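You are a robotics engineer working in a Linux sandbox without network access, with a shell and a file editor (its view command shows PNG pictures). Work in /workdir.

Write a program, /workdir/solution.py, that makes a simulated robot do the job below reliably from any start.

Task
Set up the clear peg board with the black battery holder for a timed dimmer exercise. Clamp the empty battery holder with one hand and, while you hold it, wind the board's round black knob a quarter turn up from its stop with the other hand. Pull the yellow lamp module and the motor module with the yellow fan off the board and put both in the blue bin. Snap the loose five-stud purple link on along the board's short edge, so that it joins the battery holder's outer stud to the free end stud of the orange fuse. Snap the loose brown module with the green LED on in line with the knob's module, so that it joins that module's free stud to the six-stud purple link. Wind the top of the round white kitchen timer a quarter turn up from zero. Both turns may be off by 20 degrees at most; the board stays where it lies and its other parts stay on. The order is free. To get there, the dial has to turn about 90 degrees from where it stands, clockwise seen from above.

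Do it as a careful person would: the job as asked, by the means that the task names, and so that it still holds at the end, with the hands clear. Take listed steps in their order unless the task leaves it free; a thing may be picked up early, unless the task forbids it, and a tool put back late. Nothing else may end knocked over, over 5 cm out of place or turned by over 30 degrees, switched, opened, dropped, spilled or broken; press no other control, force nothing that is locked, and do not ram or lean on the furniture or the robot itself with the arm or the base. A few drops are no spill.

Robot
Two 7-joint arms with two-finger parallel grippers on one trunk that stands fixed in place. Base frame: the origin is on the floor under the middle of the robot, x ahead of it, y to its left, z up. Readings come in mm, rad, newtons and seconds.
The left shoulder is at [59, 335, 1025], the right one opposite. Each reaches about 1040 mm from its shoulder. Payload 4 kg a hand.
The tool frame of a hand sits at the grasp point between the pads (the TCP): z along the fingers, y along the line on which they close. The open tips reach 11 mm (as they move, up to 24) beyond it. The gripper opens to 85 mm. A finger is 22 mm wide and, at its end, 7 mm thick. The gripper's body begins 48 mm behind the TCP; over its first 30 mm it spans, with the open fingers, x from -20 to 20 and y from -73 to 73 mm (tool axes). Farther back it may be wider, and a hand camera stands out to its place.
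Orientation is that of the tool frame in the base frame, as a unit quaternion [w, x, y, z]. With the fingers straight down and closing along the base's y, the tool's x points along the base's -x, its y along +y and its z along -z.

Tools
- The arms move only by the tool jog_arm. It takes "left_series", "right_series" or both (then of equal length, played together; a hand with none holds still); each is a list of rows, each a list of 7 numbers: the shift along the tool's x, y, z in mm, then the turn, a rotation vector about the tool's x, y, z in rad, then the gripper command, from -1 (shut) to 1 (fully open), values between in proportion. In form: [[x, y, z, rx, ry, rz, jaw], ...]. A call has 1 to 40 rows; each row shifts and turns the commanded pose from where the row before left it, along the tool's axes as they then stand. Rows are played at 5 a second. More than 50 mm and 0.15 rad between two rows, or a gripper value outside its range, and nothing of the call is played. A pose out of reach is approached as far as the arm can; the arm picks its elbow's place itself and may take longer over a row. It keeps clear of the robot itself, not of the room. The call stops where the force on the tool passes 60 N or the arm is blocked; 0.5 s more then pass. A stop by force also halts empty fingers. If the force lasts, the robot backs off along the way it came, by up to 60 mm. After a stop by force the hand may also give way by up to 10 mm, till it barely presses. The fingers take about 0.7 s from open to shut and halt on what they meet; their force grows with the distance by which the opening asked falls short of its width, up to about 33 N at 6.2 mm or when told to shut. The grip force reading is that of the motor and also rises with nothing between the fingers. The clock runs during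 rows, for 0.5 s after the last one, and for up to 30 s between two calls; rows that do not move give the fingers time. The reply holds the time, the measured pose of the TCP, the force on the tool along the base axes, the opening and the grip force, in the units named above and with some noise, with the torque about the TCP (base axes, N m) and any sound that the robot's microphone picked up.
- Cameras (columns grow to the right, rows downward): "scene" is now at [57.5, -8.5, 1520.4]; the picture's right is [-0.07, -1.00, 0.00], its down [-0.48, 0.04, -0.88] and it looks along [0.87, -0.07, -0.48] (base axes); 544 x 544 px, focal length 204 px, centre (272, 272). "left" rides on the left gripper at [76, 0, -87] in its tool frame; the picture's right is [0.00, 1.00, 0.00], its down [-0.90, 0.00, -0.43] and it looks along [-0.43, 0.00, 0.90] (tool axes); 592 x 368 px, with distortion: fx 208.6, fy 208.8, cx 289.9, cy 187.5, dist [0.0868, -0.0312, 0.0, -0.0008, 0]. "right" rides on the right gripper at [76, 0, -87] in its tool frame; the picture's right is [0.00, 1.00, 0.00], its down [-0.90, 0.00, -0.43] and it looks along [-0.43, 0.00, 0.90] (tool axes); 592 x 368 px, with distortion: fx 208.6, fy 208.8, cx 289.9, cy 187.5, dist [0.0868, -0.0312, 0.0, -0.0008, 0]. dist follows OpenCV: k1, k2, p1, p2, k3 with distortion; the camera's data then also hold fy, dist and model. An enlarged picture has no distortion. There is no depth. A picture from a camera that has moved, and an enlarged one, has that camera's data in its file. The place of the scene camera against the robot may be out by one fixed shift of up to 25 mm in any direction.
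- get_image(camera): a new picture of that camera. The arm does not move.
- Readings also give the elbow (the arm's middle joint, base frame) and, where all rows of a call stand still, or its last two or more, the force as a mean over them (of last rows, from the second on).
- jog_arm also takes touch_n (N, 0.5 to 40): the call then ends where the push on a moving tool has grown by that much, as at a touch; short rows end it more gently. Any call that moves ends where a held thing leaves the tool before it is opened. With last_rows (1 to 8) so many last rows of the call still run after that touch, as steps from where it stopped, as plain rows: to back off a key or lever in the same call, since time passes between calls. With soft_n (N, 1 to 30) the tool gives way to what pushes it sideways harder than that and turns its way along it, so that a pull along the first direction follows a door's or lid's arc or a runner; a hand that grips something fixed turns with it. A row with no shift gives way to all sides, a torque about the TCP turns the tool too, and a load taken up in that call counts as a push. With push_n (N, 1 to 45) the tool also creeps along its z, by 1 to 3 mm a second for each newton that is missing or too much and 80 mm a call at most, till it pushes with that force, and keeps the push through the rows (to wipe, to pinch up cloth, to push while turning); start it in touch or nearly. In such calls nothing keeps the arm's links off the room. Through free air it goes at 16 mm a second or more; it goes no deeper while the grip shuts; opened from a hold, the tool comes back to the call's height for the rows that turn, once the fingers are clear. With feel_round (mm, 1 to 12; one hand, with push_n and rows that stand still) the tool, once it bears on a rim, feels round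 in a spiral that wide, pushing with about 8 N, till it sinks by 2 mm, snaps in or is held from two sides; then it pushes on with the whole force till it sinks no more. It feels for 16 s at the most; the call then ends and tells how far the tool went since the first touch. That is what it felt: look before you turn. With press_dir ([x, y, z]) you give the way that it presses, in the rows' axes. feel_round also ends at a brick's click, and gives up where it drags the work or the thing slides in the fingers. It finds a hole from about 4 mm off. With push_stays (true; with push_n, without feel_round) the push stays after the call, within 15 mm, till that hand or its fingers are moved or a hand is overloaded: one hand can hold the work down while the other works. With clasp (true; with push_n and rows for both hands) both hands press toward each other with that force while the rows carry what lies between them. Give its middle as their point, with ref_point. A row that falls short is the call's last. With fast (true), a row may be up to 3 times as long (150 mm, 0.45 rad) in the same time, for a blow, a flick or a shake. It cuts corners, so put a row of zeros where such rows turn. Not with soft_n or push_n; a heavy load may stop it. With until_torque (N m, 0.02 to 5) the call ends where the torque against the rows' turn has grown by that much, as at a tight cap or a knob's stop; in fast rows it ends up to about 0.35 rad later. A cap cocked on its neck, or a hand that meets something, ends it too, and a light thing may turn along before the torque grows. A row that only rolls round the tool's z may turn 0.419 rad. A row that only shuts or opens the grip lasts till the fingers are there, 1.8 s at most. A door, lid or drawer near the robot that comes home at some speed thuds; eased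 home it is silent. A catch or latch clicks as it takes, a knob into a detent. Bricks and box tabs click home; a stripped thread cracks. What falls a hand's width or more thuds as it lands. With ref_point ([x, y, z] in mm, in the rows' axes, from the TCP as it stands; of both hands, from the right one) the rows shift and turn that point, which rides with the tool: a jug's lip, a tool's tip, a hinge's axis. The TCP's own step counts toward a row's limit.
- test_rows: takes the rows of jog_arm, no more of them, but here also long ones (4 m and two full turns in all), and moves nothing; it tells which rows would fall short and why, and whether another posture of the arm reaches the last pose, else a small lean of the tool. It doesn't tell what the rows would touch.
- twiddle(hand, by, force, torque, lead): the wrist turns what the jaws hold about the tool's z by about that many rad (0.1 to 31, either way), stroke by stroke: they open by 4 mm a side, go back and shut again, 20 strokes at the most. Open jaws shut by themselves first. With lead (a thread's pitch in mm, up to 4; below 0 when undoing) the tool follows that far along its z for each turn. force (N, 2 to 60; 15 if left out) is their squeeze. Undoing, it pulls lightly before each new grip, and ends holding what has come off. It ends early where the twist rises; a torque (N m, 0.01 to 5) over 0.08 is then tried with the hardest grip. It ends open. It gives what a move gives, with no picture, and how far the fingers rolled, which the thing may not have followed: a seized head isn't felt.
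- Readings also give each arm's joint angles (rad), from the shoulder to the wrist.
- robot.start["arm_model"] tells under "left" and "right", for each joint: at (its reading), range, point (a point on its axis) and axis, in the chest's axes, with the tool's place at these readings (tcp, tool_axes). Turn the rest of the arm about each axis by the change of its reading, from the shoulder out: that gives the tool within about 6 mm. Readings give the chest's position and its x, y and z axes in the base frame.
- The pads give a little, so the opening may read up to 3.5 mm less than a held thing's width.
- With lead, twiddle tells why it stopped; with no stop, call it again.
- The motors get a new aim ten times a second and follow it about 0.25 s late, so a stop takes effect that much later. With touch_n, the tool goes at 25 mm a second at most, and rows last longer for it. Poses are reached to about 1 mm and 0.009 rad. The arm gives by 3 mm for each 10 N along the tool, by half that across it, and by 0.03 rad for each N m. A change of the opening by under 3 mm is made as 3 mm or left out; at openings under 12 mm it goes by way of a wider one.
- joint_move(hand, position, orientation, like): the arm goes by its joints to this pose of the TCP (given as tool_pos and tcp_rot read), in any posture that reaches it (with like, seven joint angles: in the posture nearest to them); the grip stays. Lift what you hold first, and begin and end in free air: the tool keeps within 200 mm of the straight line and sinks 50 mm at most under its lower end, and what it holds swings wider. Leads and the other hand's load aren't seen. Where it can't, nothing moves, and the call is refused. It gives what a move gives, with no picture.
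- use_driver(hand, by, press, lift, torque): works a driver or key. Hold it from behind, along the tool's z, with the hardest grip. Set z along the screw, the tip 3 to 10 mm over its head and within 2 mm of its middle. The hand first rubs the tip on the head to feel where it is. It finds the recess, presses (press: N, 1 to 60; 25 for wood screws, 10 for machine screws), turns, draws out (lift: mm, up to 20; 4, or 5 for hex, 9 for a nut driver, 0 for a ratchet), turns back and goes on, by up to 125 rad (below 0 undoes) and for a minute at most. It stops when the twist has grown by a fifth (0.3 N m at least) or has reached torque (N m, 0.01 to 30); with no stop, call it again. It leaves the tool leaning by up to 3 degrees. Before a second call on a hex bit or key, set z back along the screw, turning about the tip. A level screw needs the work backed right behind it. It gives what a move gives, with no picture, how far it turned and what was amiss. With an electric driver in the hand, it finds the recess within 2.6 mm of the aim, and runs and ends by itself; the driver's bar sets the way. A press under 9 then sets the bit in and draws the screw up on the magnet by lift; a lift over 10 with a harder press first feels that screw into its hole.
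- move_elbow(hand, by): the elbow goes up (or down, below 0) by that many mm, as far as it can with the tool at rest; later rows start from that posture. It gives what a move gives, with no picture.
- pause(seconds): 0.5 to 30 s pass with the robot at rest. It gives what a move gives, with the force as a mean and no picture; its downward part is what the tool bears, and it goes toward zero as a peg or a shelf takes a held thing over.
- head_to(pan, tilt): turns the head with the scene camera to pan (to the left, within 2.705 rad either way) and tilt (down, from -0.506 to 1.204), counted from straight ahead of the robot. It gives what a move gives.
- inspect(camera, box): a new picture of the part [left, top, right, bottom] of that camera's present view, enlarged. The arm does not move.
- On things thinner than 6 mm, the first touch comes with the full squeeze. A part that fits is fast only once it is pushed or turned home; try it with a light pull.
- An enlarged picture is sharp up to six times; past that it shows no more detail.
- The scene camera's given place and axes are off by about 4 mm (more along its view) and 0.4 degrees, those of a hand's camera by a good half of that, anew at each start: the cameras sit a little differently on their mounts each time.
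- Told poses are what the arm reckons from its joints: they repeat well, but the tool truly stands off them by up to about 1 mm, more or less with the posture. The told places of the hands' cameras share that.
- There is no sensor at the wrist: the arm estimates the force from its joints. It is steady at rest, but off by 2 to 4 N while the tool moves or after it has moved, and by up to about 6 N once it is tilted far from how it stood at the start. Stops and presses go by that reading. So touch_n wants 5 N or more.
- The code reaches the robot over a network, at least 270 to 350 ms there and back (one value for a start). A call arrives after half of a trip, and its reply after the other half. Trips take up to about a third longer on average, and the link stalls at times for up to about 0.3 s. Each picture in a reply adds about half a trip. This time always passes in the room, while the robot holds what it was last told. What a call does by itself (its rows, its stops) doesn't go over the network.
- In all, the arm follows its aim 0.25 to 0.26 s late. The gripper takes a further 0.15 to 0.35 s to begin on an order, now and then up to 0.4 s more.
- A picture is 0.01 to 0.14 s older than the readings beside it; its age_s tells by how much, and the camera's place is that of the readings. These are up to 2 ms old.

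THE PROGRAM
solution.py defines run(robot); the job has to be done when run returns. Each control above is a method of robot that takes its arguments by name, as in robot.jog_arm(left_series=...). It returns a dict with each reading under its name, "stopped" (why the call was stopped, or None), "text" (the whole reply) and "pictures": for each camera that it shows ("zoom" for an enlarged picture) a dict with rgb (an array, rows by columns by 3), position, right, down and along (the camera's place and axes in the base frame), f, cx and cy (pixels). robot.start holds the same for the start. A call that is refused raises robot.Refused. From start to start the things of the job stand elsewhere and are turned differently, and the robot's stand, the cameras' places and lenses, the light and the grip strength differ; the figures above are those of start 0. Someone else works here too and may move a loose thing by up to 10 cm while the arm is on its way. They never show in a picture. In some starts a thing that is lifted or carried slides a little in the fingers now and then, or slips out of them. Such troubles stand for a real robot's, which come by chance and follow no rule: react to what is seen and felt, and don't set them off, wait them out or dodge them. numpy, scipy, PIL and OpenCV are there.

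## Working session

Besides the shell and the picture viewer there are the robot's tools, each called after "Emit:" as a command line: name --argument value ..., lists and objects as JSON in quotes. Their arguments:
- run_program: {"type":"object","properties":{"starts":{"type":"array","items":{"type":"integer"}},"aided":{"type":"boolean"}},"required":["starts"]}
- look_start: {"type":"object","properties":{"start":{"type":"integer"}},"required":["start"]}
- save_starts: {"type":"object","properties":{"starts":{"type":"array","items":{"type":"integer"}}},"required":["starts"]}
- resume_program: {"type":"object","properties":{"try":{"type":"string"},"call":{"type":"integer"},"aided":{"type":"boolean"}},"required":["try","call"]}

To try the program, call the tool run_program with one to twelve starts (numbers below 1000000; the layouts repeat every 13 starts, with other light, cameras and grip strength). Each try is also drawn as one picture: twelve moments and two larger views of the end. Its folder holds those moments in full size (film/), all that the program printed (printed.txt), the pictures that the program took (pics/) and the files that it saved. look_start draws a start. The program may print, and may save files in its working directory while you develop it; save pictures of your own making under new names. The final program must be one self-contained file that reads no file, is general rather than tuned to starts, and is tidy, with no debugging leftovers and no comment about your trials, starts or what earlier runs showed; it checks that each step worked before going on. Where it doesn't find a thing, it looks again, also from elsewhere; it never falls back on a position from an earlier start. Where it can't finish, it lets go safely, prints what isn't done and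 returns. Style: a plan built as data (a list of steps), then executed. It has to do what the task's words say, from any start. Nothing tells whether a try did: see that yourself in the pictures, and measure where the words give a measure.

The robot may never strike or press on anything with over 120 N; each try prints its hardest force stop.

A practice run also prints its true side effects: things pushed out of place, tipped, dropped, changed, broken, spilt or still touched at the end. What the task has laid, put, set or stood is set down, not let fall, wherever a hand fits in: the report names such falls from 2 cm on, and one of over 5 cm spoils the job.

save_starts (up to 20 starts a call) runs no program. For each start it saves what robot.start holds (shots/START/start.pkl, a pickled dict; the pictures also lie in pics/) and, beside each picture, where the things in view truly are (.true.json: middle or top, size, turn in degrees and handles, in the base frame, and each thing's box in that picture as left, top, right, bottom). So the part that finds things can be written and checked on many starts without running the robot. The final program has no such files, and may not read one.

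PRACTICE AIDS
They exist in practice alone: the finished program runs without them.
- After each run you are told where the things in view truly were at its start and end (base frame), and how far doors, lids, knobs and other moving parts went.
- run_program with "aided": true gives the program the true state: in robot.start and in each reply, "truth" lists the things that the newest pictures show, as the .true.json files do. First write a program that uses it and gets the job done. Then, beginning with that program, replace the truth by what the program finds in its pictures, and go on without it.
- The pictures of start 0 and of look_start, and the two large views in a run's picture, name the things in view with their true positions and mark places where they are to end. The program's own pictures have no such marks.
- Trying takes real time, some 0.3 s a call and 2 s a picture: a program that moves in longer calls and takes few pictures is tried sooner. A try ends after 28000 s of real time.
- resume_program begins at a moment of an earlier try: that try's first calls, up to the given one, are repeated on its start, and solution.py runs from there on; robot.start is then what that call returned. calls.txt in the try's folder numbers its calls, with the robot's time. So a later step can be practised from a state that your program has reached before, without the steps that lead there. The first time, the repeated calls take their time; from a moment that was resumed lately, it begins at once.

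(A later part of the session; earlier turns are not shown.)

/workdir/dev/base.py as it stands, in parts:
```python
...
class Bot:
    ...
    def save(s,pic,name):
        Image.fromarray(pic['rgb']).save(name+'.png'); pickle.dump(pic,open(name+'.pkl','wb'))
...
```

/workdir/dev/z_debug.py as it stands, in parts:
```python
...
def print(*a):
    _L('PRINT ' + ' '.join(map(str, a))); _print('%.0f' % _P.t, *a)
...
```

```bash
cd /workdir && ls runs | tail -5; cat runs/022_start11/log.txt | cut -c1-210
```

```text
021_start22
021_start23
021_start24
021_start25
022_start11
  0   0.0 == find the things
  1   6.1   jog l n=27  p=[ 299.9  470.3 1180.9] F=[-1.1  0.4 -1. ] w=85.1 q7=0.49  
  2  12.3   jog r n=27  p=[ 299.8 -470.3 1179.7] F=[-0.1 -0.8 -0.5] w=85.1 q7=0.48  
 10  13.7 SURVEY {'peg board': array([530. ,  55.5, 900. , -90. ]), 'blue bin': array([761.5, 285.5, 900. , 366.5]), 'red bin': array([ 844.5, -477. ,  900. ,  267.5]), 'kitchen timer': array([ 750.5, -154.5,  
 10  13.7 == calibrate the left hand
 11  24.3   jog l n=17  p=[ 532.2   59.  1052.2] F=[-0.8  0.4 -0.7] w=85.1 q7=1.34  
 13  31.3   jog l n=24  p=[ 539.1   69.2 1051.9] F=[-2.8  0.3 -1.1] w=85.1 q7=-1.24  
 15  35.8   jog l n=13  p=[ 538.9   68.6 1052.7] F=[-1.   0.3 -2. ] w=85.1 q7=0.05  
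 17  39.8   jog l n=6  p=[569.2  27.7 974.2] F=[-0.1 -0.2 -1.7] w=0.0 q7=-0.44  
 18  42.5   jog l n=10 {'touch_n': 5.0} p=[568.5  27.5 938.7] F=[-0.3 -0.4 -1. ] w=0.0 q7=-0.42 stopped in row 10 (left hand): the force on the tool changed by as much as was asked; the commanded pose now lies 
 19  43.9   jog l n=3  p=[569.2  28.3 974.3] F=[-1.4  0.6 -3.3] w=0.0 q7=-0.43  
 19  43.9 == calibrate the right hand
 20  49.0   jog l n=21  p=[ 297.9  468.7 1179.5] F=[-1.5  0.4 -1.1] w=0.0 q7=0.43  
 21  54.0   jog r n=20  p=[ 542.9   67.1 1051.1] F=[ 0.6  0.9 -1.6] w=85.1 q7=1.33  
 23  61.0   jog r n=24  p=[ 539.6   73.8 1051.2] F=[-0.2 -0.1  0.1] w=85.1 q7=-1.35  
 25  65.6   jog r n=13  p=[ 538.1   66.1 1051.2] F=[-1.6 -0.7  1.3] w=85.1 q7=-0.01  
 27  70.2   jog r n=8  p=[568.4  28.3 973.5] F=[-0.9 -0.8 -1. ] w=0.0 q7=-0.58  
 28  72.7   jog r n=10 {'touch_n': 5.0} p=[568.9  28.9 938.5] F=[0.2 1.2 0.7] w=0.0 q7=-0.57 stopped in row 9 (right hand): the force on the tool changed by as much as was asked; the commanded pose now lies on 
 29  74.1   jog r n=3  p=[568.5  27.8 973.3] F=[-1.1  0.6 -0.2] w=0.0 q7=-0.57  
 29  74.1 == calibrate the head camera
 30  79.5   jog r n=22  p=[ 299.  -470.9 1176.2] F=[-0.9  0.8  0.3] w=0.0 q7=0.47  
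 37  79.5 SURVEY {'blue bin': array([771. , 296.5, 899.5, 366.2]), 'red bin': array([ 849.5, -464. ,  899.5,  266. ]), 'kitchen timer': array([ 758. , -142.5,  899.5,    0. ]), 'five-stud link': array([566. , 2
 37  79.5 == put the lamp module in the blue bin
 38  89.6   jog l n=14  p=[ 650.8  302.5 1105.8] F=[-0.9  1.1 -2.9] w=0.0 q7=0.17  
 39  89.6 MEASURE l blue bin ok [767.  294.  899.7 365.8] truth ([766.0, 292.0, 962.0], 6.0, 0, None)
 40  97.8   jog l n=30  p=[ 474.8   83.7 1023.2] F=[-0.6  0.5 -2.5] w=31.8 q7=2.18  
 41  98.7   jog l n=1  p=[ 474.9   83.8 1001.4] F=[-0.7  0.3 -2.3] w=31.8 q7=2.13  
 42  98.7 MEASURE l peg board ok [541.2  69.3 899.7 -90.2] truth ([541.0, 70.0, 904.0], -90.0, 0, None)
 43 100.7   jog l n=1  p=[482.7  83.9 983.7] F=[-1.2 -0.5 -2.7] w=31.8 q7=2.13  
 44 103.7   jog l n=11 {'touch_n': 8.0} p=[504.1  83.6 938.4] F=[-1.2 -0.3 -1.1] w=31.8 q7=2.09  
 45 105.3   jog l n=2  p=[503.9  83.5 938.8] F=[-1.1 -0.3 -0.7] w=22.6 q7=2.09  
 46 107.3   jog l n=6  p=[503.9  83.8 963.1] F=[-2.  -1.  -2.3] w=22.6 q7=2.14  ['heard: pop']
 47 108.7   jog l n=3  p=[482.7  83.9 984.2] F=[-0.7 -0.8 -2. ] w=22.6 q7=2.13  
 48 116.0   jog l n=30  p=[ 748.7  297.5 1109.2] F=[-1.5  0.  -1.5] w=22.6 q7=0.01  
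 49 117.0   jog l n=1  p=[ 748.6  297.4 1109.4] F=[-1.4  0.  -1.5] w=22.6 q7=0.01  
 50 117.0 MEASURE l blue bin ok [767.  293.5 899.7 365.8] truth ([766.0, 292.0, 962.0], 6.0, 0, None)
 51 124.1   jog l n=29 {'touch_n': 5.0} p=[775.3 298.1 970.5] F=[ 0.1 -0.6 -0.4] w=22.6 q7=0.07  
 52 125.7   jog l n=2  p=[775.2 298.3 969.2] F=[ 0.   0.4 -2.3] w=31.1 q7=0.07  
 53 129.0   jog l n=12  p=[ 747.8  298.7 1108.3] F=[-0.5 -1.2 -1.3] w=31.1 q7=0.01  
 54 131.6   jog l n=7  p=[ 646.   299.6 1107.5] F=[-1.6 -0.7 -1.4] w=31.1 q7=0.23  
 55 131.6 MEASURE l blue bin ok [767.  293.5 899.7 365.8] truth ([766.0, 292.0, 962.0], 6.0, 0, None)
 55 131.6 == put the fan module in the blue bin
 56 133.5   jog l n=3  p=[ 646.6  299.7 1107.1] F=[-0.5 -1.1 -1.9] w=31.1 q7=0.23  
 57 133.5 MEASURE l blue bin ok [767.  294.  899.7 365.8] truth ([766.0, 292.0, 962.0], 6.0, 0, None)
 58 141.5   jog l n=30  p=[ 474.6  -27.9 1025.1] F=[-2.3  0.  -2.1] w=31.1 q7=2.04  
 59 142.5   jog l n=1  p=[ 474.6  -28.2 1002.5] F=[-0.7 -1.3 -2.5] w=31.1 q7=2.00  
 60 142.5 MEASURE l peg board ok [541.1  69.8 899.7 -90.1] truth ([541.0, 70.0, 904.0], -90.0, 0, None)
 61 145.0   jog l n=2  p=[483.  -28.4 983.9] F=[ 0.2 -1.1 -2.4] w=31.1 q7=1.98  
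 62 148.0   jog l n=11 {'touch_n': 8.0} p=[503.7 -27.7 938.9] F=[-2.  -0.3 -1.7] w=31.1 q7=1.97  
 63 149.6   jog l n=2  p=[503.6 -27.7 938.7] F=[-1.9 -0.5 -1.5] w=22.6 q7=1.97  
 64 151.6   jog l n=6  p=[504.1 -28.1 963. ] F=[-1.7  1.  -3.8] w=22.6 q7=2.00  ['heard: pop']
 65 153.0   jog l n=3  p=[482.1 -28.  984.6] F=[-1.1  1.  -2.9] w=22.6 q7=1.98  
 66 160.3   jog l n=30  p=[ 751.6  238.9 1109.5] F=[-0.8 -0.1 -2.7] w=22.6 q7=-0.04  
 67 160.3 MEASURE l blue bin ok [766.5 293.  899.7 366.2] truth ([766.0, 292.0, 962.0], 6.0, 0, None)
 68 167.6   jog l n=30 {'touch_n': 5.0} p=[805.7 238.6 971.8] F=[-0.9 -0.3 -2.8] w=22.6 q7=-0.02  
 69 169.1   jog l n=2  p=[805.6 238.5 972.2] F=[-0.9 -0.4 -2.4] w=31.1 q7=-0.02  
 70 172.5   jog l n=13  p=[ 751.3  238.2 1110.7] F=[-1.   0.6 -0.6] w=31.1 q7=-0.05  
 71 175.2   jog l n=6  p=[ 646.5  298.9 1108. ] F=[-0.7  1.1 -2.9] w=31.1 q7=0.26  
 72 175.2 MEASURE l blue bin ok [767.5 294.  899.7 365.5] truth ([766.0, 292.0, 962.0], 6.0, 0, None)
 72 175.2 == clamp the holder and wind the knob
 73 181.1   jog l n=14  p=[ 300.1  470.1 1180.2] F=[-0.6  1.1 -1.3] w=31.1 q7=0.39  
 74 188.7   jog r n=30  p=[ 482.9   28.8 1069.3] F=[ 0.  -0.2 -1. ] w=25.9 q7=2.90  
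 75 189.8   jog r n=2  p=[ 483.6   28.7 1016.5] F=[-1.5 -1.  -0.8] w=25.9 q7=2.88  
 76 189.8 MEASURE r peg board ok [540.4  71.1 899.5 -89.9] truth ([541.0, 71.0, 904.0], -90.0, 0, None)
 77 192.4   jog r n=2  p=[484.6  28.9 995. ] F=[0.  0.6 0.2] w=25.9 q7=2.89  
 78 192.4 KNOB_TURN (0.0, 0.0)
 79 197.7   jog l n=17  p=[ 598.8  167.6 1005.2] F=[-0.6 -0.4 -1.7] w=68.5 q7=-0.07  
 80 197.7 MEASURE l peg board ok [539.9  71.2 899.7 -90.2] truth ([541.0, 71.0, 904.0], -90.0, 0, None)
 81 199.8   jog l n=1  p=[600.7 169.1 985.8] F=[-0.8 -0.7 -1.9] w=68.5 q7=-0.06  
 82 202.6   jog l n=10 {'touch_n': 8.0} p=[600.7 169.1 935.4] F=[-0.2 -0.1 -1.2] w=68.5 q7=-0.04  
 83 205.4   jog r n=10 {'touch_n': 8.0} p=[484.   29.  945.5] F=[0.  0.4 0.2] w=25.9 q7=2.87  
 84 207.2   jog l n=2  p=[600.7 169.2 935.9] F=[-0.3  0.1 -1. ] w=59.6 q7=-0.04  
 85 210.6   twi r n=0 {'by': 1.5707963267948966} p=[484.2  28.9 945.4] F=[-1.8  0.7  0.2] w=17.0 q7=2.84 it has come off its thread and is still held ['heard: pop, pop']
 86 212.1   jog l n=2  p=[600.7 169.1 935.9] F=[-0.3  0.  -1.2] w=68.8 q7=-0.04  
 87 213.9   jog r n=5  p=[484.1  29.  996.4] F=[ 0.1  1.2 -0.4] w=25.9 q7=2.87  
 88 215.7   jog l n=5  p=[600.2 169.1 985.9] F=[ 0.5 -0.5 -1.9] w=68.8 q7=-0.07  
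 89 215.7 MEASURE r peg board ok [540.3  71.6 899.5 -89.9] truth ([540.0, 71.0, 904.0], -90.0, 0, None)
 90 215.7 KNOB_TURN (0.0, 0.9)
 90 215.7 PRINT clamp the holder and wind the knob: the knob does not stand at a quarter turn
 91 223.2   jog l n=17  p=[ 298.7  470.4 1178. ] F=[-1.   1.1 -2.1] w=68.8 q7=0.41  
 92 224.6   jog r n=3  p=[ 485.1   29.6 1015. ] F=[ 0.   1.5 -0.5] w=25.9 q7=2.87  
 93 224.6 MEASURE r peg board ok [540.5  71.5 899.5 -89.9] truth ([540.0, 71.0, 904.0], -90.0, 0, None)
 94 227.0   jog r n=1  p=[484.   29.  996.9] F=[-1.   1.  -0.6] w=25.9 q7=2.86  
 95 227.0 KNOB_TURN (0.0, 0.9)
 96 231.7   jog l n=17  p=[ 594.4  172.4 1004.8] F=[-1.3  0.8 -0.8] w=68.8 q7=-0.08  
 97 231.7 MEASURE l peg board ok [540.2  71.4 899.7 -90.2] truth ([540.0, 71.0, 904.0], -90.0, 0, None)
 98 233.9   jog l n=1  p=[594.6 170.9 986.5] F=[-1.1  1.1 -1.7] w=68.8 q7=-0.08  
 99 236.8   jog l n=10 {'touch_n': 8.0} p=[599.1 169.7 936.2] F=[-1.4  0.3 -3.2] w=68.8 q7=-0.05  
100 239.5   jog r n=10 {'touch_n': 8.0} p=[484.5  28.7 945.6] F=[-2.5 -0.7 -0.3] w=25.9 q7=2.86  
101 241.3   jog l n=2  p=[599.2 169.8 936.5] F=[-1.7  0.3 -3. ] w=59.6 q7=-0.04  
102 245.0   twi r n=0 {'by': 1.5707963267948966} p=[484.1  29.1 946.1] F=[-0.2  0.  -0.4] w=17.0 q7=2.69 it has come off its thread and is still held ['heard: snap, pop']
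103 246.8   jog l n=2  p=[599.2 169.8 936.4] F=[-1.6  0.2 -3.1] w=68.8 q7=-0.04  
104 248.6   jog r n=5  p=[484.6  28.8 995.4] F=[-0.9 -0.7 -0.8] w=25.9 q7=2.87  ['heard: pop']
105 250.4   jog l n=5  p=[594.2 171.3 986.1] F=[-0.7  0.1 -1.4] w=68.8 q7=-0.07  
106 250.4 MEASURE r peg board ok [540.6  71.4 899.5 -90.2] truth ([540.0, 71.0, 904.0], -90.0, 0, None)
107 250.4 KNOB_TURN (10.0, 10.1)
107 250.4 PRINT clamp the holder and wind the knob: the knob does not stand at a quarter turn
108 257.9   jog l n=17  p=[ 299.9  470.1 1178.6] F=[-1.5 -0.6 -1.9] w=68.8 q7=0.40  
109 259.3   jog r n=3  p=[ 484.3   30.2 1016.2] F=[-0.7  0.2  0.3] w=25.9 q7=2.87  
110 259.3 MEASURE r peg board ok [540.5  71.2 899.5 -90.1] truth ([540.0, 71.0, 904.0], -90.0, 0, None)
111 261.7   jog r n=2  p=[484.1  29.1 995.4] F=[-0.5  0.1  0.6] w=25.9 q7=2.86  
112 261.7 KNOB_TURN (10.0, 10.1)
113 266.4   jog l n=17  p=[ 591.9  169.9 1005.1] F=[-0.9  0.4 -0.5] w=68.8 q7=-0.09  
114 266.4 MEASURE l peg board ok [539.7  71.3 899.7 -90.3] truth ([540.0, 71.0, 904.0], -90.0, 0, None)
115 268.4   jog l n=1  p=[594.9 170.7 985.4] F=[-1.2  0.6 -0.9] w=68.8 q7=-0.08  
116 271.2   jog l n=10 {'touch_n': 8.0} p=[598.8 169.6 935.7] F=[-3.2  0.9 -1.6] w=68.8 q7=-0.05  
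117 274.0   jog r n=10 {'touch_n': 8.0} p=[484.6  29.2 945.2] F=[ 0.1  0.9 -0.3] w=25.9 q7=2.86  
118 275.8   jog l n=2  p=[599.3 169.7 935.9] F=[-3.   1.  -1.8] w=59.6 q7=-0.04  
119 280.6   twi r n=0 {'by': 1.3962634015954636} p=[484.   29.  945.5] F=[ 0.5  0.2 -0.4] w=17.0 q7=2.21 it has come off its thread and is still held 
120 282.2   jog l n=2  p=[599.3 169.7 935.9] F=[-2.9  0.7 -1.7] w=68.8 q7=-0.04  
121 284.2   jog r n=6  p=[485.   29.4 996.4] F=[ 0.5  1.2 -1. ] w=25.9 q7=2.86  
122 286.0   jog l n=5  p=[594.7 171.3 985.9] F=[-0.7 -0.4 -2. ] w=68.8 q7=-0.07  
123 286.0 MEASURE r peg board ok [540.1  71.8 899.5 -90.1] truth ([540.0, 72.0, 904.0], -90.0, 0, None)
124 286.0 KNOB_TURN (44.0, 49.4)
124 286.0 PRINT clamp the holder and wind the knob: the knob does not stand at a quarter turn
125 293.2   jog l n=17  p=[ 299.2  469.2 1180.6] F=[-0.8  0.2 -2.7] w=68.8 q7=0.40  
126 294.6   jog r n=3  p=[ 483.6   30.1 1015.7] F=[ 0.1  0.1 -0.1] w=25.9 q7=2.85  
127 294.6 MEASURE r peg board ok [540.1  72.  899.5 -90.2] truth ([540.0, 72.0, 904.0], -90.0, 0, None)
128 297.0   jog r n=1  p=[483.7  30.  995.4] F=[ 0.1 -0.8  0.6] w=25.9 q7=2.86  
129 297.0 KNOB_TURN (42.0, 49.4)
130 301.7   jog l n=17  p=[ 593.6  172.5 1002.4] F=[ 0.3  0.1 -1.8] w=68.8 q7=-0.08  
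131 301.7 MEASURE l peg board ok [540.   71.6 899.7 -90.4] truth ([540.0, 72.0, 904.0], -90.0, 0, None)
132 303.9   jog l n=1  p=[594.3 171.8 986.3] F=[-0.7  0.2 -1.2] w=68.8 q7=-0.07  
133 306.7   jog l n=10 {'touch_n': 8.0} p=[599.3 169.6 936.2] F=[-2.2 -0.3 -0.9] w=68.8 q7=-0.05  
134 309.5   jog r n=10 {'touch_n': 8.0} p=[484.1  30.5 945.2] F=[-1.6  0.4  0.4] w=25.9 q7=2.85  
135 311.1   jog l n=2  p=[599.3 170.7 937.1] F=[-2.1 -0.3  1.2] w=59.6 q7=-0.05  
136 317.4   twi r n=0 {'by': 0.8377580409572782} p=[483.5  30.3 946.2] F=[-0.8 -0.2 -1.7] w=25.9 q7=2.03  
137 319.0   jog l n=2  p=[599.4 170.3 936. ] F=[-1.7 -0.9 -1.3] w=68.8 q7=-0.05  
138 321.1   jog r n=7  p=[483.5  29.9 995.9] F=[-0.3 -0.2 -1.5] w=25.9 q7=2.79  
139 322.9   jog l n=5  p=[594.9 171.4 986.1] F=[-1.9  0.2 -2.2] w=68.8 q7=-0.08  
140 322.9 MEASURE r peg board ok [540.   72.4 899.5 -90.1] truth ([541.0, 72.0, 904.0], -90.0, 0, None)
141 322.9 KNOB_TURN (92.0, 88.9)
141 322.9 == snap on the five-stud link
141 322.9 OFF_SEAT 136.7
142 331.6   jog r n=30  p=[ 312.6 -435.  1172.9] F=[ 1.6  0.1 -1. ] w=25.9 q7=0.61  
143 332.9   jog r n=3  p=[ 299.6 -469.3 1180. ] F=[-1.5  0.9  0.9] w=25.9 q7=0.49  
144 337.6   jog l n=19  p=[565.7 279.5 995.6] F=[-1.9  1.5 -0.2] w=25.2 q7=1.54  
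145 337.6 MEASURE l five-stud link ok [571.3 280.1 899.7  -0.2] truth ([571.0, 280.0, 905.0], 0.0, 0, None)
146 339.3   jog l n=2  p=[571.4 280.2 974.6] F=[-1.5  1.5 -0.5] w=25.2 q7=1.55  
147 342.1   jog l n=10 {'touch_n': 8.0} p=[571.8 280.  925.4] F=[-0.4  1.5 -1.4] w=25.2 q7=1.55  
148 343.7   jog l n=2  p=[571.7 280.  925.4] F=[-0.5  1.4 -1.3] w=13.3 q7=1.55  
149 345.7   jog l n=6  p=[571.2 280.3 949.2] F=[-0.9  0.4 -1.9] w=13.3 q7=1.54  
150 347.1   jog l n=3  p=[571.4 280.3 976. ] F=[-1.2  1.9 -1.3] w=13.3 q7=1.54  
151 351.1   jog l n=15  p=[ 512.4  198.3 1006.8] F=[-0.7  1.4 -1.7] w=13.3 q7=-0.09  
152 351.1 MEASURE l peg board FAILED [540.   72.4 899.5 -90.1] truth ([541.0, 72.0, 904.0], -90.0, 0, None)
153 354.3   jog l n=6  p=[ 536.8   72.7 1052. ] F=[-1.2  1.4 -1.6] w=13.3 q7=0.14  
154 354.3 MEASURE l peg board ok [540.6  71.9 899.7 -90.3] truth ([541.0, 72.0, 904.0], -90.0, 0, None)
155 357.3   jog l n=6  p=[ 513.4  199.  1007.2] F=[-0.3  0.1 -1.1] w=13.3 q7=-0.07  
156 357.3 MEASURE l peg board ok [540.   71.4 899.7 -90.2] truth ([541.0, 72.0, 904.0], -90.0, 0, None)
157 359.6   jog l n=1  p=[513.5 197.4 987.6] F=[ 0.2  0.1 -1.4] w=13.3 q7=-0.07  
158 362.8   jog l n=11 {'touch_n': 5.0} p=[513.2 197.5 940.1] F=[-1.5  0.1 -0.5] w=13.3 q7=-0.04 stopped in row 11 (left hand): the force on the tool changed by as much as was asked; the commanded pose now lies
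159 364.4   jog l n=2  p=[513.3 197.4 940.1] F=[-1.3 -0.2 -1.4] w=21.8 q7=-0.04  
160 366.0   jog l n=4  p=[513.  198.1 987.8] F=[-1.5  0.2 -2. ] w=21.8 q7=-0.07  
161 367.4   jog l n=3  p=[ 512.8  197.1 1015.6] F=[-1.6  0.4 -1.6] w=25.2 q7=-0.10  
162 367.4 MEASURE l five-stud link ok [512.9 197.8 913.7 -90.8] truth ([513.0, 198.0, 918.0], 89.0, 0, None)
163 369.0   jog l n=1  p=[512.9 197.5 997.8] F=[-0.6  0.  -1.9] w=25.2 q7=-0.07  
164 369.0 MEASURE l peg board FAILED [540.   71.4 899.7 -90.2] truth ([540.0, 72.0, 904.0], -90.0, 0, None)
164 369.0 PRINT snap on the five-stud link: the five-stud link does not lie on its studs
164 369.0 OFF_SEAT 0.9
165 371.4   jog l n=3  p=[ 512.7  197.9 1017.4] F=[-1.   0.8 -1.4] w=25.2 q7=-0.09  
166 371.4 MEASURE l five-stud link ok [512.8 197.9 913.8 -90.8] truth ([513.0, 198.0, 918.0], 89.0, 0, None)
167 373.0   jog l n=1  p=[512.9 197.8 998. ] F=[-1.4  0.1 -0.9] w=25.2 q7=-0.07  
168 373.0 MEASURE l peg board FAILED [540.   71.4 899.7 -90.2] truth ([540.0, 72.0, 904.0], -90.0, 0, None)
168 373.0 PRINT snap on the five-stud link: the five-stud link does not lie on its studs
168 373.0 OFF_SEAT 0.9
169 375.4   jog l n=3  p=[ 512.6  197.9 1018.4] F=[-0.2  1.4 -0.7] w=25.2 q7=-0.08  
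170 375.4 MEASURE l five-stud link ok [512.8 198.  913.6 -90.8] truth ([513.0, 198.0, 918.0], 89.0, 0, None)
171 377.4   jog l n=2  p=[513.3 198.  996.9] F=[-0.3  1.1  1.7] w=25.2 q7=-0.09  
172 377.4 MEASURE l peg board FAILED [540.   71.4 899.7 -90.2] truth ([540.0, 72.0, 904.0], -90.0, 0, None)
172 377.4 PRINT snap on the five-stud link: the five-stud link does not lie on its studs
172 377.4 OFF_SEAT 1.0
173 380.1   jog l n=3  p=[ 513.   198.3 1017.5] F=[-0.3  0.4 -0.3] w=25.2 q7=-0.10  
174 380.1 MEASURE l five-stud link ok [512.8 197.8 913.8 -90.8] truth ([513.0, 198.0, 918.0], 89.0, 0, None)
175 381.6   jog l n=1  p=[513.2 197.9 997. ] F=[-1.2 -0.5 -1.6] w=25.2 q7=-0.06  
176 381.6 MEASURE l peg board ok [540.2  71.6 899.7 -90.4] truth ([540.0, 72.0, 904.0], -90.0, 0, None)
176 381.6 OFF_SEAT 0.5
177 384.4   jog l n=2  p=[513.1 197.9 997.3] F=[-1.3 -0.4 -1.6] w=0.0 q7=-0.06  
178 387.7   jog l n=12 {'touch_n': 5.0} p=[513.2 197.  947.4] F=[ 0.3  0.1 -0.4] w=0.0 q7=-0.04 stopped in row 12 (left hand): the force on the tool changed by as much as was asked; the commanded pose now lies 
179 389.9   jog l n=7 {'push_n': 12} p=[513.7 196.9 946.6] F=[-0.9  0.6 12.2] w=0.0 q7=-0.04  
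180 392.1   jog l n=7 {'push_n': 16} p=[513.6 197.  945.1] F=[-2.2  0.9 16. ] w=0.0 q7=-0.04  ['heard: snap']
181 393.9   jog l n=5  p=[512.3 197.6 988.7] F=[-1.   0.3 -2. ] w=0.0 q7=-0.08  
181 393.9 == snap on the LED module
181 393.9 OFF_SEAT 219.4
182 398.7   jog l n=19  p=[ 441.6 -150.1  994.6] F=[-0.5 -0.2 -1.3] w=34.8 q7=0.71  
183 398.7 MEASURE l LED module ok [ 440.9 -150.3  899.7   -0.2] truth ([441.0, -150.0, 906.0], 0.0, 0, None)
184 400.2   jog l n=1  p=[ 440.8 -150.3  976. ] F=[ 0.5  0.1 -1.4] w=34.8 q7=0.71  
185 403.0   jog l n=10 {'touch_n': 8.0} p=[ 440.8 -150.7  924.9] F=[ 0.3  0.6 -1.5] w=34.8 q7=0.71  
186 404.6   jog l n=2  p=[ 440.9 -150.7  925.3] F=[ 0.2  0.6 -1. ] w=22.6 q7=0.71  
187 406.6   jog l n=6  p=[ 440.8 -150.7  949.5] F=[-0.7  1.1 -1.6] w=22.6 q7=0.71  
188 407.9   jog l n=3  p=[ 440.9 -150.5  976.2] F=[-1.5  1.  -1.2] w=22.6 q7=0.71  
189 411.7   jog l n=15  p=[ 540.8   30.2 1006. ] F=[-0.2 -0.2 -0.7] w=22.6 q7=-0.37  
190 411.7 MEASURE l peg board ok [540.8  71.8 899.7 -90.5] truth ([541.0, 72.0, 904.0], -90.0, 0, None)
191 414.0   jog l n=1  p=[541.2  29.  987.8] F=[-0.3 -0.9 -1.1] w=22.6 q7=-0.36  
192 417.2   jog l n=11 {'touch_n': 5.0} p=[540.8  28.1 938.5] F=[-1.2 -0.3 -0.6] w=22.6 q7=-0.33 stopped in row 11 (left hand): the force on the tool changed by as much as was asked; the commanded pose now lies
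193 418.8   jog l n=2  p=[540.8  28.5 938.4] F=[-0.6 -0.5 -1.8] w=31.8 q7=-0.33  
194 420.6   jog l n=5  p=[541.   30.5 987.8] F=[-0.9  1.2 -0.4] w=31.8 q7=-0.36  
195 422.0   jog l n=3  p=[ 540.5   29.6 1012.5] F=[-0.7  0.6  0.1] w=35.1 q7=-0.37  
196 422.0 MEASURE l LED module ok [539.8  28.5 913.8 -90.7] truth ([540.0, 29.0, 920.0], 90.0, 0, None)
197 423.5   jog l n=1  p=[539.5  28.7 995.5] F=[-0.6  1.1  0. ] w=35.1 q7=-0.36  
198 423.5 MEASURE l peg board ok [540.4  70.9 899.7 -90.8] truth ([540.0, 71.0, 904.0], -90.0, 0, None)
198 423.5 OFF_SEAT 0.4
199 426.6   jog l n=2  p=[539.8  28.9 995.1] F=[-0.5  1.1 -0.6] w=0.0 q7=-0.36  
200 429.9   jog l n=12 {'touch_n': 5.0} p=[540.2  29.  944.7] F=[-0.9  1.3 -0.3] w=0.0 q7=-0.35 stopped in row 12 (left hand): the force on the tool changed by as much as was asked; the commanded pose now lies 
201 432.1   jog l n=7 {'push_n': 12} p=[540.3  29.1 944.3] F=[-2.   2.6 12.1] w=0.0 q7=-0.35  
202 434.3   jog l n=7 {'push_n': 16} p=[540.2  28.2 943.1] F=[-3.3  3.1 14.7] w=0.0 q7=-0.35  ['heard: snap']
203 436.1   jog l n=5  p=[539.5  30.  984.5] F=[-0.8 -0.2 -1.6] w=0.0 q7=-0.36  
203 436.1 == check the board
204 438.1   jog l n=6  p=[ 538.1   71.6 1051.5] F=[-0.8  0.1 -1.4] w=0.0 q7=0.12  
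205 438.1 MEASURE l peg board FAILED [540.4  70.9 899.7 -90.8] truth ([540.0, 70.0, 904.0], -90.0, 0, None)
206 443.5   jog l n=16  p=[ 300.5  469.8 1181. ] F=[-0.6 -0.2 -1.9] w=0.0 q7=0.41  
212 443.5 SURVEY {'peg board': array([536. ,  64.5, 899.5, -91.5])}
213 452.4   jog l n=16  p=[ 535.4   64.8 1051.4] F=[-0.6  0.  -2.1] w=0.0 q7=-0.57  
214 452.4 MEASURE l peg board FAILED [536.   64.5 899.5 -91.5] truth ([540.0, 70.0, 904.0], -90.0, 0, None)
215 457.6   jog l n=16  p=[ 299.2  471.5 1177.4] F=[-0.6  1.1 -1.3] w=0.0 q7=0.41  
221 457.6 SURVEY {'peg board': array([536. ,  64.5, 899.5, -91.5])}
222 465.6   jog l n=16  p=[ 534.    66.3 1052.2] F=[-2.   0.  -0.1] w=0.0 q7=0.81  
223 465.6 MEASURE l peg board ok [539.9  70.4 899.7 -90.6] truth ([540.0, 70.0, 904.0], -90.0, 0, None)
223 465.6 == wind the timer
224 471.7   jog l n=16  p=[ 299.1  469.6 1179.5] F=[-0.8  0.  -1.8] w=0.0 q7=0.40  
225 477.1   jog r n=19  p=[ 741.2 -150.8 1029.6] F=[-0.7  0.1 -1.3] w=80.7 q7=0.34  
226 477.1 MEASURE r kitchen timer ok [ 763.5 -138.5  899.5    0. ] truth ([764.0, -139.0, 948.0], None, None, 0.0)
227 478.8   jog r n=2  p=[ 752.9 -145.2 1010.5] F=[-1.4  0.1 -0.1] w=80.7 q7=0.33  
229 482.1   jog r n=10 {'touch_n': 8.0} p=[ 763.9 -138.2  962.1] F=[-0.8 -0.4 -0.8] w=80.7 q7=0.34  
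230 484.4   jog r n=2  p=[ 763.8 -138.3  963.4] F=[-1.2 -0.2 -0.7] w=62.2 q7=0.34  
231 486.6   jog r n=7 {'push_n': 12} p=[ 763.6 -138.3  963.3] F=[-2.6 -0.3 12.5] w=62.2 q7=0.34  
232 490.0   jog r n=13 {'push_n': 12} p=[ 764.1 -138.2  963.4] F=[-2.2  0.5 12.4] w=62.2 q7=-0.28  
233 492.0   jog r n=2  p=[ 764.1 -138.2  963.4] F=[-0.7  0.2  0.3] w=79.9 q7=-0.28  
234 493.4   jog r n=3  p=[ 751.2 -138.2  994.8] F=[-0.9  0.5 -1.9] w=79.9 q7=-0.28  
235 495.3   jog r n=6  p=[ 751.6 -145.4  998.7] F=[-0.1 -0.6  0.3] w=79.9 q7=0.33  
236 495.3 MEASURE r kitchen timer ok [ 764.5 -138.   899.5    0. ] truth ([764.0, -138.0, 948.0], None, None, 31.6)
237 495.3 DIAL_SHIFT (32.0, 31.6)
238 498.4   jog r n=3  p=[ 749.  -148.2 1030. ] F=[-0.2  0.  -1. ] w=79.9 q7=0.34  
239 498.4 MEASURE r kitchen timer ok [ 764.  -138.   899.5    0. ] truth ([764.0, -138.0, 948.0], None, None, 31.3)
240 499.9   jog r n=1  p=[ 753.1 -144.2 1012. ] F=[-0.3 -0.2  1. ] w=79.9 q7=0.33  
242 503.2   jog r n=10 {'touch_n': 8.0} p=[ 764.1 -138.4  962.8] F=[-0.9  0.2  0.2] w=79.9 q7=0.34  
243 505.5   jog r n=2  p=[ 764.  -138.4  963.3] F=[-0.7  0.4  2.5] w=62.2 q7=0.34  
244 507.7   jog r n=7 {'push_n': 12} p=[ 763.9 -138.3  963.2] F=[-0.6 -0.2 11.3] w=62.2 q7=0.34  
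245 511.1   jog r n=13 {'push_n': 12} p=[ 763.8 -138.1  963.3] F=[-1.7 -1.  11.6] w=62.2 q7=-0.27  
246 513.3   jog r n=2  p=[ 764.  -138.3  963.5] F=[-0.7 -0.6  0.1] w=79.9 q7=-0.27  
247 514.6   jog r n=3  p=[ 752.3 -138.2  996.2] F=[ 0.4 -0.4 -1.2] w=79.9 q7=-0.28  
248 516.6   jog r n=6  p=[ 753.1 -145.4 1000.6] F=[-0.3 -0.4 -1.5] w=79.9 q7=0.33  
249 516.6 MEASURE r kitchen timer ok [ 764.  -138.   899.5    0. ] truth ([765.0, -139.0, 948.0], None, None, 63.1)
250 516.6 DIAL_SHIFT (31.5, 63.0)
251 519.8   jog r n=3  p=[ 748.4 -147.5 1030.5] F=[-0.2  0.1 -0.5] w=79.9 q7=0.33  
252 519.8 MEASURE r kitchen timer ok [ 764.5 -138.   899.5    0. ] truth ([765.0, -139.0, 948.0], None, None, 62.8)
253 521.5   jog r n=2  p=[ 752.9 -144.7 1010.5] F=[-0.8  0.1 -1. ] w=79.9 q7=0.33  
255 524.8   jog r n=10 {'touch_n': 8.0} p=[ 764.5 -138.5  961.8] F=[ 0.5 -0.3  0.5] w=79.9 q7=0.33  
256 527.0   jog r n=2  p=[ 764.5 -138.5  962.4] F=[ 0.3 -0.2  0.5] w=61.4 q7=0.33  
257 529.2   jog r n=7 {'push_n': 12} p=[ 764.4 -138.5  962.4] F=[-0.4 -1.1 12.4] w=61.4 q7=0.34  
258 532.6   jog r n=13 {'push_n': 12} p=[ 764.4 -138.5  962.4] F=[-4.1  0.2 12.4] w=61.4 q7=-0.26  
259 534.6   jog r n=2  p=[ 765.  -138.4  962.3] F=[-2.4  0.3  0.1] w=80.7 q7=-0.26  
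260 536.0   jog r n=3  p=[ 751.7 -138.3  993.8] F=[-0.9 -0.7 -0.8] w=80.7 q7=-0.27  
261 538.0   jog r n=6  p=[ 753.3 -145.   998.2] F=[-0.2 -0.1 -1.5] w=80.7 q7=0.33  
262 538.0 MEASURE r kitchen timer ok [ 765.5 -138.   899.5    0. ] truth ([765.0, -139.0, 948.0], None, None, 93.0)
263 538.0 DIAL_SHIFT (31.0, 92.9)
263 538.0 == take the hands clear
264 544.2   jog r n=21  p=[ 299.7 -471.3 1179.7] F=[ 0.2 -0.7 -0.8] w=80.7 q7=0.50  
264 544.2 PRINT All steps are done.
```

```bash
cd /workdir/runs/022_start11 && ls; sed -n 80,92p calls.txt | cut -c1-260; ls pics | head -50 | tr '\n' ' '; python3 -c "
import json,glob
f=sorted(glob.glob('/workdir/shots/11/pics/*scene*.true.json'))
print(f)
for t in json.load(open(f[0])): print({k:v for k,v in t.items() if k not in ('box',)})
" | cut -c1-330
```

```text
calls.txt
film
film.png
log.txt
pics
printed.txt
solution.py
80 198.0 s inspect
81 199.8 s jog_arm
82 202.6 s jog_arm
83 205.4 s jog_arm
84 207.2 s jog_arm
85 210.6 s twiddle
86 212.1 s jog_arm
87 213.9 s jog_arm
88 215.7 s jog_arm
89 216.0 s inspect
90 217.1 s inspect
91 223.2 s jog_arm
92 224.6 s jog_arm
000_left.json 000_left.png 000_right.json 000_right.png 000_scene.json 000_scene.png 006_scene.json 006_scene.png 007_zoom.json 007_zoom.png 008_zoom.json 008_zoom.png 009_zoom.json 009_zoom.png 010_zoom.json 010_zoom.png 011_zoom.json 011_zoom.png 012_zoom.json 012_zoom.png 015_zoom.json 015_zoom.png 018_zoom.json 018_zoom.png 020_zoom.json 020_zoom.png 029_zoom.json 029_zoom.png 032_zoom.json 032_zoom.png 034_zoom.json 034_zoom.png 041_zoom.json 041_zoom.png 042_zoom.json 042_zoom.png 043_zoom.json 043_zoom.png 044_zoom.json 044_zoom.png 045_zoom.json 045_zoom.png 046_zoom.json 046_zoom.png 047_zoom.json 047_zoom.png 050_zoom.json 050_zoom.png 054_zoom.json 054_zoom.png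 ['/workdir/shots/11/pics/000_scene.true.json']Traceback (most recent call last):
  File "<string>", line 5, in <module>
    for t in json.load(open(f[0])): print({k:v for k,v in t.items() if k not in ('box',)})
                                                          ^^^^^^^
AttributeError: 'str' object has no attribute 'items'
```

```bash
cd /workdir/runs/022_start11 && python3 -c "
import json,glob
d=json.load(open('/workdir/shots/11/pics/000_scene.true.json'))
print(type(d), list(d)[:5] if isinstance(d,dict) else '')
for k in d:
    if isinstance(d[k],list):
        for t in d[k]: print({a:b for a,b in t.items() if a not in ('box',)})
    else: print(k,d[k])
" | cut -c1-300; ls pics/*.png | sed -n 25,60p | xargs -n1 basename | tr '\n' ' '
```

```text
<class 'dict'> ['time_s', 'things']
time_s 0.0
{'name': 'battery holder', 'centre': [590.0, 168.0, 915.0], 'size': [78.0, 63.0, 21.0], 'yaw': -90.0, 'tilt': 0, 'foot_top_z': [905.0, 926.0]}
{'name': 'dimmer knob', 'centre': [485.0, 28.0, 924.0], 'handles': [[485.0, 28.0, 925.0]], 'moves': 'turns', 'axis': [0.0, 0.0, -1.0], 'pivot': [485.0, 28.0, 912.0], 'now': 0.0, 'shut_open': [0.0, 270.0]}
{'name': 'lamp module', 'centre': [541.0, 84.0, 928.0], 'size': [22.0, 78.0, 33.0], 'yaw': -90.0, 'tilt': 0, 'foot_top_z': [912.0, 945.0]}
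{'name': 'spares bin', 'centre': [766.0, 292.0, 962.0], 'size': [150.0, 235.0, 125.0], 'yaw': 6.0, 'tilt': 0, 'foot_top_z': [900.0, 1025.0], 'handles': [[779.0, 178.0, 965.0]]}
{'name': 'fan motor', 'centre': [541.0, -28.0, 929.0], 'size': [22.0, 78.0, 34.0], 'yaw': -90.0, 'tilt': 0, 'foot_top_z': [912.0, 946.0]}
{'name': 'practice board', 'centre': [541.0, 70.0, 904.0], 'size': [279.0, 195.0, 7.0], 'yaw': -90.0, 'tilt': 0, 'foot_top_z': [900.0, 907.0]}
{'name': 'dial', 'centre': [764.0, -139.0, 948.0], 'moves': 'turns', 'axis': [0.0, 0.0, -1.0], 'pivot': [764.0, -139.0, 939.0], 'now': 0.0, 'shut_open': [0.0, 355.0]}
{'name': 'medium link', 'centre': [457.0, 112.0, 917.0], 'size': [70.0, 13.0, 10.0], 'yaw': -90.0, 'tilt': 0, 'foot_top_z': [912.0, 922.0]}
{'name': 'fuse module', 'centre': [457.0, 168.0, 910.0], 'size': [78.0, 22.0, 10.0], 'yaw': -90.0, 'tilt': 0, 'foot_top_z': [905.0, 915.0]}
{'name': 'lamp switch module', 'centre': [485.0, 84.0, 910.0], 'size': [22.0, 78.0, 10.0], 'yaw': -90.0, 'tilt': 0, 'foot_top_z': [905.0, 915.0]}
{'name': 'green led module', 'centre': [441.0, -150.0, 906.0], 'size': [22.0, 78.0, 12.0], 'yaw': 0.0, 'tilt': 0, 'foot_top_z': [900.0, 912.0]}
{'name': 'fan', 'centre': [541.0, -28.0, 950.0], 'moves': 'turns', 'axis': [0.0, 0.0, 1.0], 'pivot': [541.0, -28.0, 919.0], 'now': -0.0, 'shut_open': [0.0, 360.0]}
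{'name': 'medium link', 'centre': [457.0, 0.0, 917.0], 'size': [70.0, 13.0, 10.0], 'yaw': -90.0, 'tilt': 0, 'foot_top_z': [912.0, 922.0]}
{'name': 'fan key', 'centre': [485.0, -28.0, 920.0], 'moves': 'slides', 'axis': [0.0, 0.0, -1.0], 'now': -0.0, 'shut_open': [0.0, 3.0]}
{'name': 'dimmer module', 'centre': [485.0, 28.0, 911.0], 'size': [22.0, 78.0, 12.0], 'yaw': -90.0, 'tilt': 0, 'foot_top_z': [905.0, 917.0]}
{'name': 'push key module', 'centre': [485.0, -28.0, 911.0], 'size': [22.0, 78.0, 12.0], 'yaw': -90.0, 'tilt': 0, 'foot_top_z': [905.0, 917.0]}
054_zoom.png 064_zoom.png 071_zoom.png 073_zoom.png 077_zoom.png 086_zoom.png 092_zoom.png 097_zoom.png 100_zoom.png 102_zoom.png 113_zoom.png 114_zoom.png 117_zoom.png 120_zoom.png 122_zoom.png 132_zoom.png 133_zoom.png 137_zoom.png 139_zoom.png 141_zoom.png 151_zoom.png 152_zoom.png 156_zoom.png 158_zoom.png 160_zoom.png 170_zoom.png 171_zoom.png 176_zoom.png 184_zoom.png 186_zoom.png 188_zoom.png 194_zoom.png 196_zoom.png 199_zoom.png 201_zoom.png 203_zoom.png 
```

```bash
cd /workdir/runs/022_start11/pics && python3 -c "
from PIL import Image
ims=[Image.open(n+'_zoom.png') for n in ('097','113','132','170','176','184')]
W=Image.new('RGB',(3*592,2*368))
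for i,m in enumerate(ims): W.paste(m.resize((592,368)),((i%3)*592,(i//3)*368))
W.save('/tmp/m.png')"; cat /workdir/dev/base.py | head -60
```

```text
import numpy as np, pickle, math
from scipy.spatial.transform import Rotation as Rot
from PIL import Image
np.set_printoptions(precision=2,suppress=True,linewidth=200)
def q2R(q): return Rot.from_quat([q[1],q[2],q[3],q[0]]).as_matrix()
def R2q(R):
    q=Rot.from_matrix(R).as_quat(); return [float(q[3]),float(q[0]),float(q[1]),float(q[2])]
DOWN=np.diag([-1.,1.,-1.])
def Rz(a): c,s=math.cos(a),math.sin(a); return np.array([[c,-s,0],[s,c,0],[0,0,1.]])
def Ry(a): c,s=math.cos(a),math.sin(a); return np.array([[c,0,s],[0,1,0],[-s,0,c]])
def Rx(a): c,s=math.cos(a),math.sin(a); return np.array([[1,0,0],[0,c,-s],[0,s,c]])
rad=math.radians
def tool(cam_az,pitch=0,roll=0):
    "cam_az: azimuth of tool x (camera side); pitch>0: fingers point toward the camera side"
    return Rz(rad(cam_az))@np.diag([1.,-1,-1])@Ry(rad(pitch))@Rx(rad(roll))
def wrap(a): return (a+np.pi)%(2*np.pi)-np.pi
LIM=np.array([3.054,2.199,3.054,2.53,3.054,2.042,3.054])
def ik(h,p,R,sw=0):
    sg=1 if h=='left' else -1
    S=np.array([60,330*sg,1025.]); W=np.array(p)-309.5*R[:,2]; L1,L2=420.7,314.3
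    d=np.linalg.norm(W-S)
    if d>L1+L2-0.5: return None
    n=(W-S)/d; a=(L1*L1-L2*L2+d*d)/(2*d); r=math.sqrt(L1*L1-a*a)
    up=np.array([0,0,1.])-n*n[2]; up/=np.linalg.norm(up); out=np.cross(up,n)*sg
    E=S+a*n+r*(math.cos(sw)*up+math.sin(sw)*out)
    u=(E-S)/L1; a1=math.atan2(u[1],u[0]); q2=math.acos(u[2]); M=Rz(a1)@Ry(q2)
    f=M.T@(W-E)/L2; a3=math.atan2(f[1],f[0]); q4=math.acos(f[2]); M=M@Rz(a3)@Ry(q4)
    T=M.T@R@np.diag([-1.,-1,1]); a5=math.atan2(T[1,2],T[0,2]); q6=math.acos(T[2,2]); a7=math.atan2(T[2,1],-T[2,0])
    return np.array([-sg*a1,q2,sg*a3,q4,sg*a5,q6,sg*a7])
def project(pic,P):
    d=np.array(P,float)-pic['position']
    x,y,z=d@pic['right'],d@pic['down'],d@pic['along']
    x/=z;y/=z
    if 'dist' in pic:
        k1,k2,p1,p2,k3=pic['dist']; r2=x*x+y*y; g=1+k1*r2+k2*r2*r2+k3*r2**3
        x,y=x*g+2*p1*x*y+p2*(r2+2*x*x),y*g+p1*(r2+2*y*y)+2*p2*x*y
    return pic['cx']+pic['f']*x,pic['cy']+pic.get('fy',pic['f'])*y
def J(w): return float(np.clip(w/42.5-1,-1,1))
STD=('time','left_','right_','chest','head')
class Bot:
    def __init__(s,robot):
        s.r=robot; s.last=robot.start; s.jaw={'left':1.,'right':1.}; s.n=0; s.pics=dict(robot.start.get('pictures',{})); s.cmd={h:s.meas(h) for h in ('left','right')}
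        for h in s.jaw: s.jaw[h]=-1. if s.last[h+'_gripper_force']>15 else J(s.last[h+'_width'])
    def meas(s,h): return np.array(s.last[h+'_tool_pos'],float),q2R(s.last[h+'_tcp_rot'])
    def pose(s,h): return s.cmd[h]
    def jog(s,h,rows,**k):
        s.last=s.r.jog_arm(**{h+'_series':rows},**k)
        p,R=s.cmd[h]
        for r in rows: p=p+R@np.array(r[:3]); R=R@Rot.from_rotvec(r[3:6]).as_matrix()
        s.cmd[h]=(p,R)
        if s.last['stopped'] or 'push_n' in k or np.linalg.norm(p-s.meas(h)[0])>6: s.cmd[h]=s.meas(h)
    def say(s,tag,h):
        L=s.last
        extra=[l for l in L['text'].split('\n') if not l.startswith(STD) and 'joints allow' not in l]
        print(f"{L['time']:.1f} {tag} {h[0]} p={L[h+'_tool_pos']} F={L[h+'_contact_force']} T={L[h+'_wrist_torque']} w={L[h+'_width']} g={L[h+'_gripper_force']}",'STOP' if L['stopped'] else '',[e[:150] for e in extra if 'as much as was asked' not in e] or '')
    def rows(s,h,p,R,step=45,rstep=0.14,jaw=None):
        p0,R0=s.pose(h)
        rv=Rot.from_matrix(R0.T@R).as_rotvec()
        n=max(1,int(np.ceil(max(np.linalg.norm(p-p0)/step,np.linalg.norm(rv)/rstep))))
        if jaw is not None: s.jaw[h]=jaw
```

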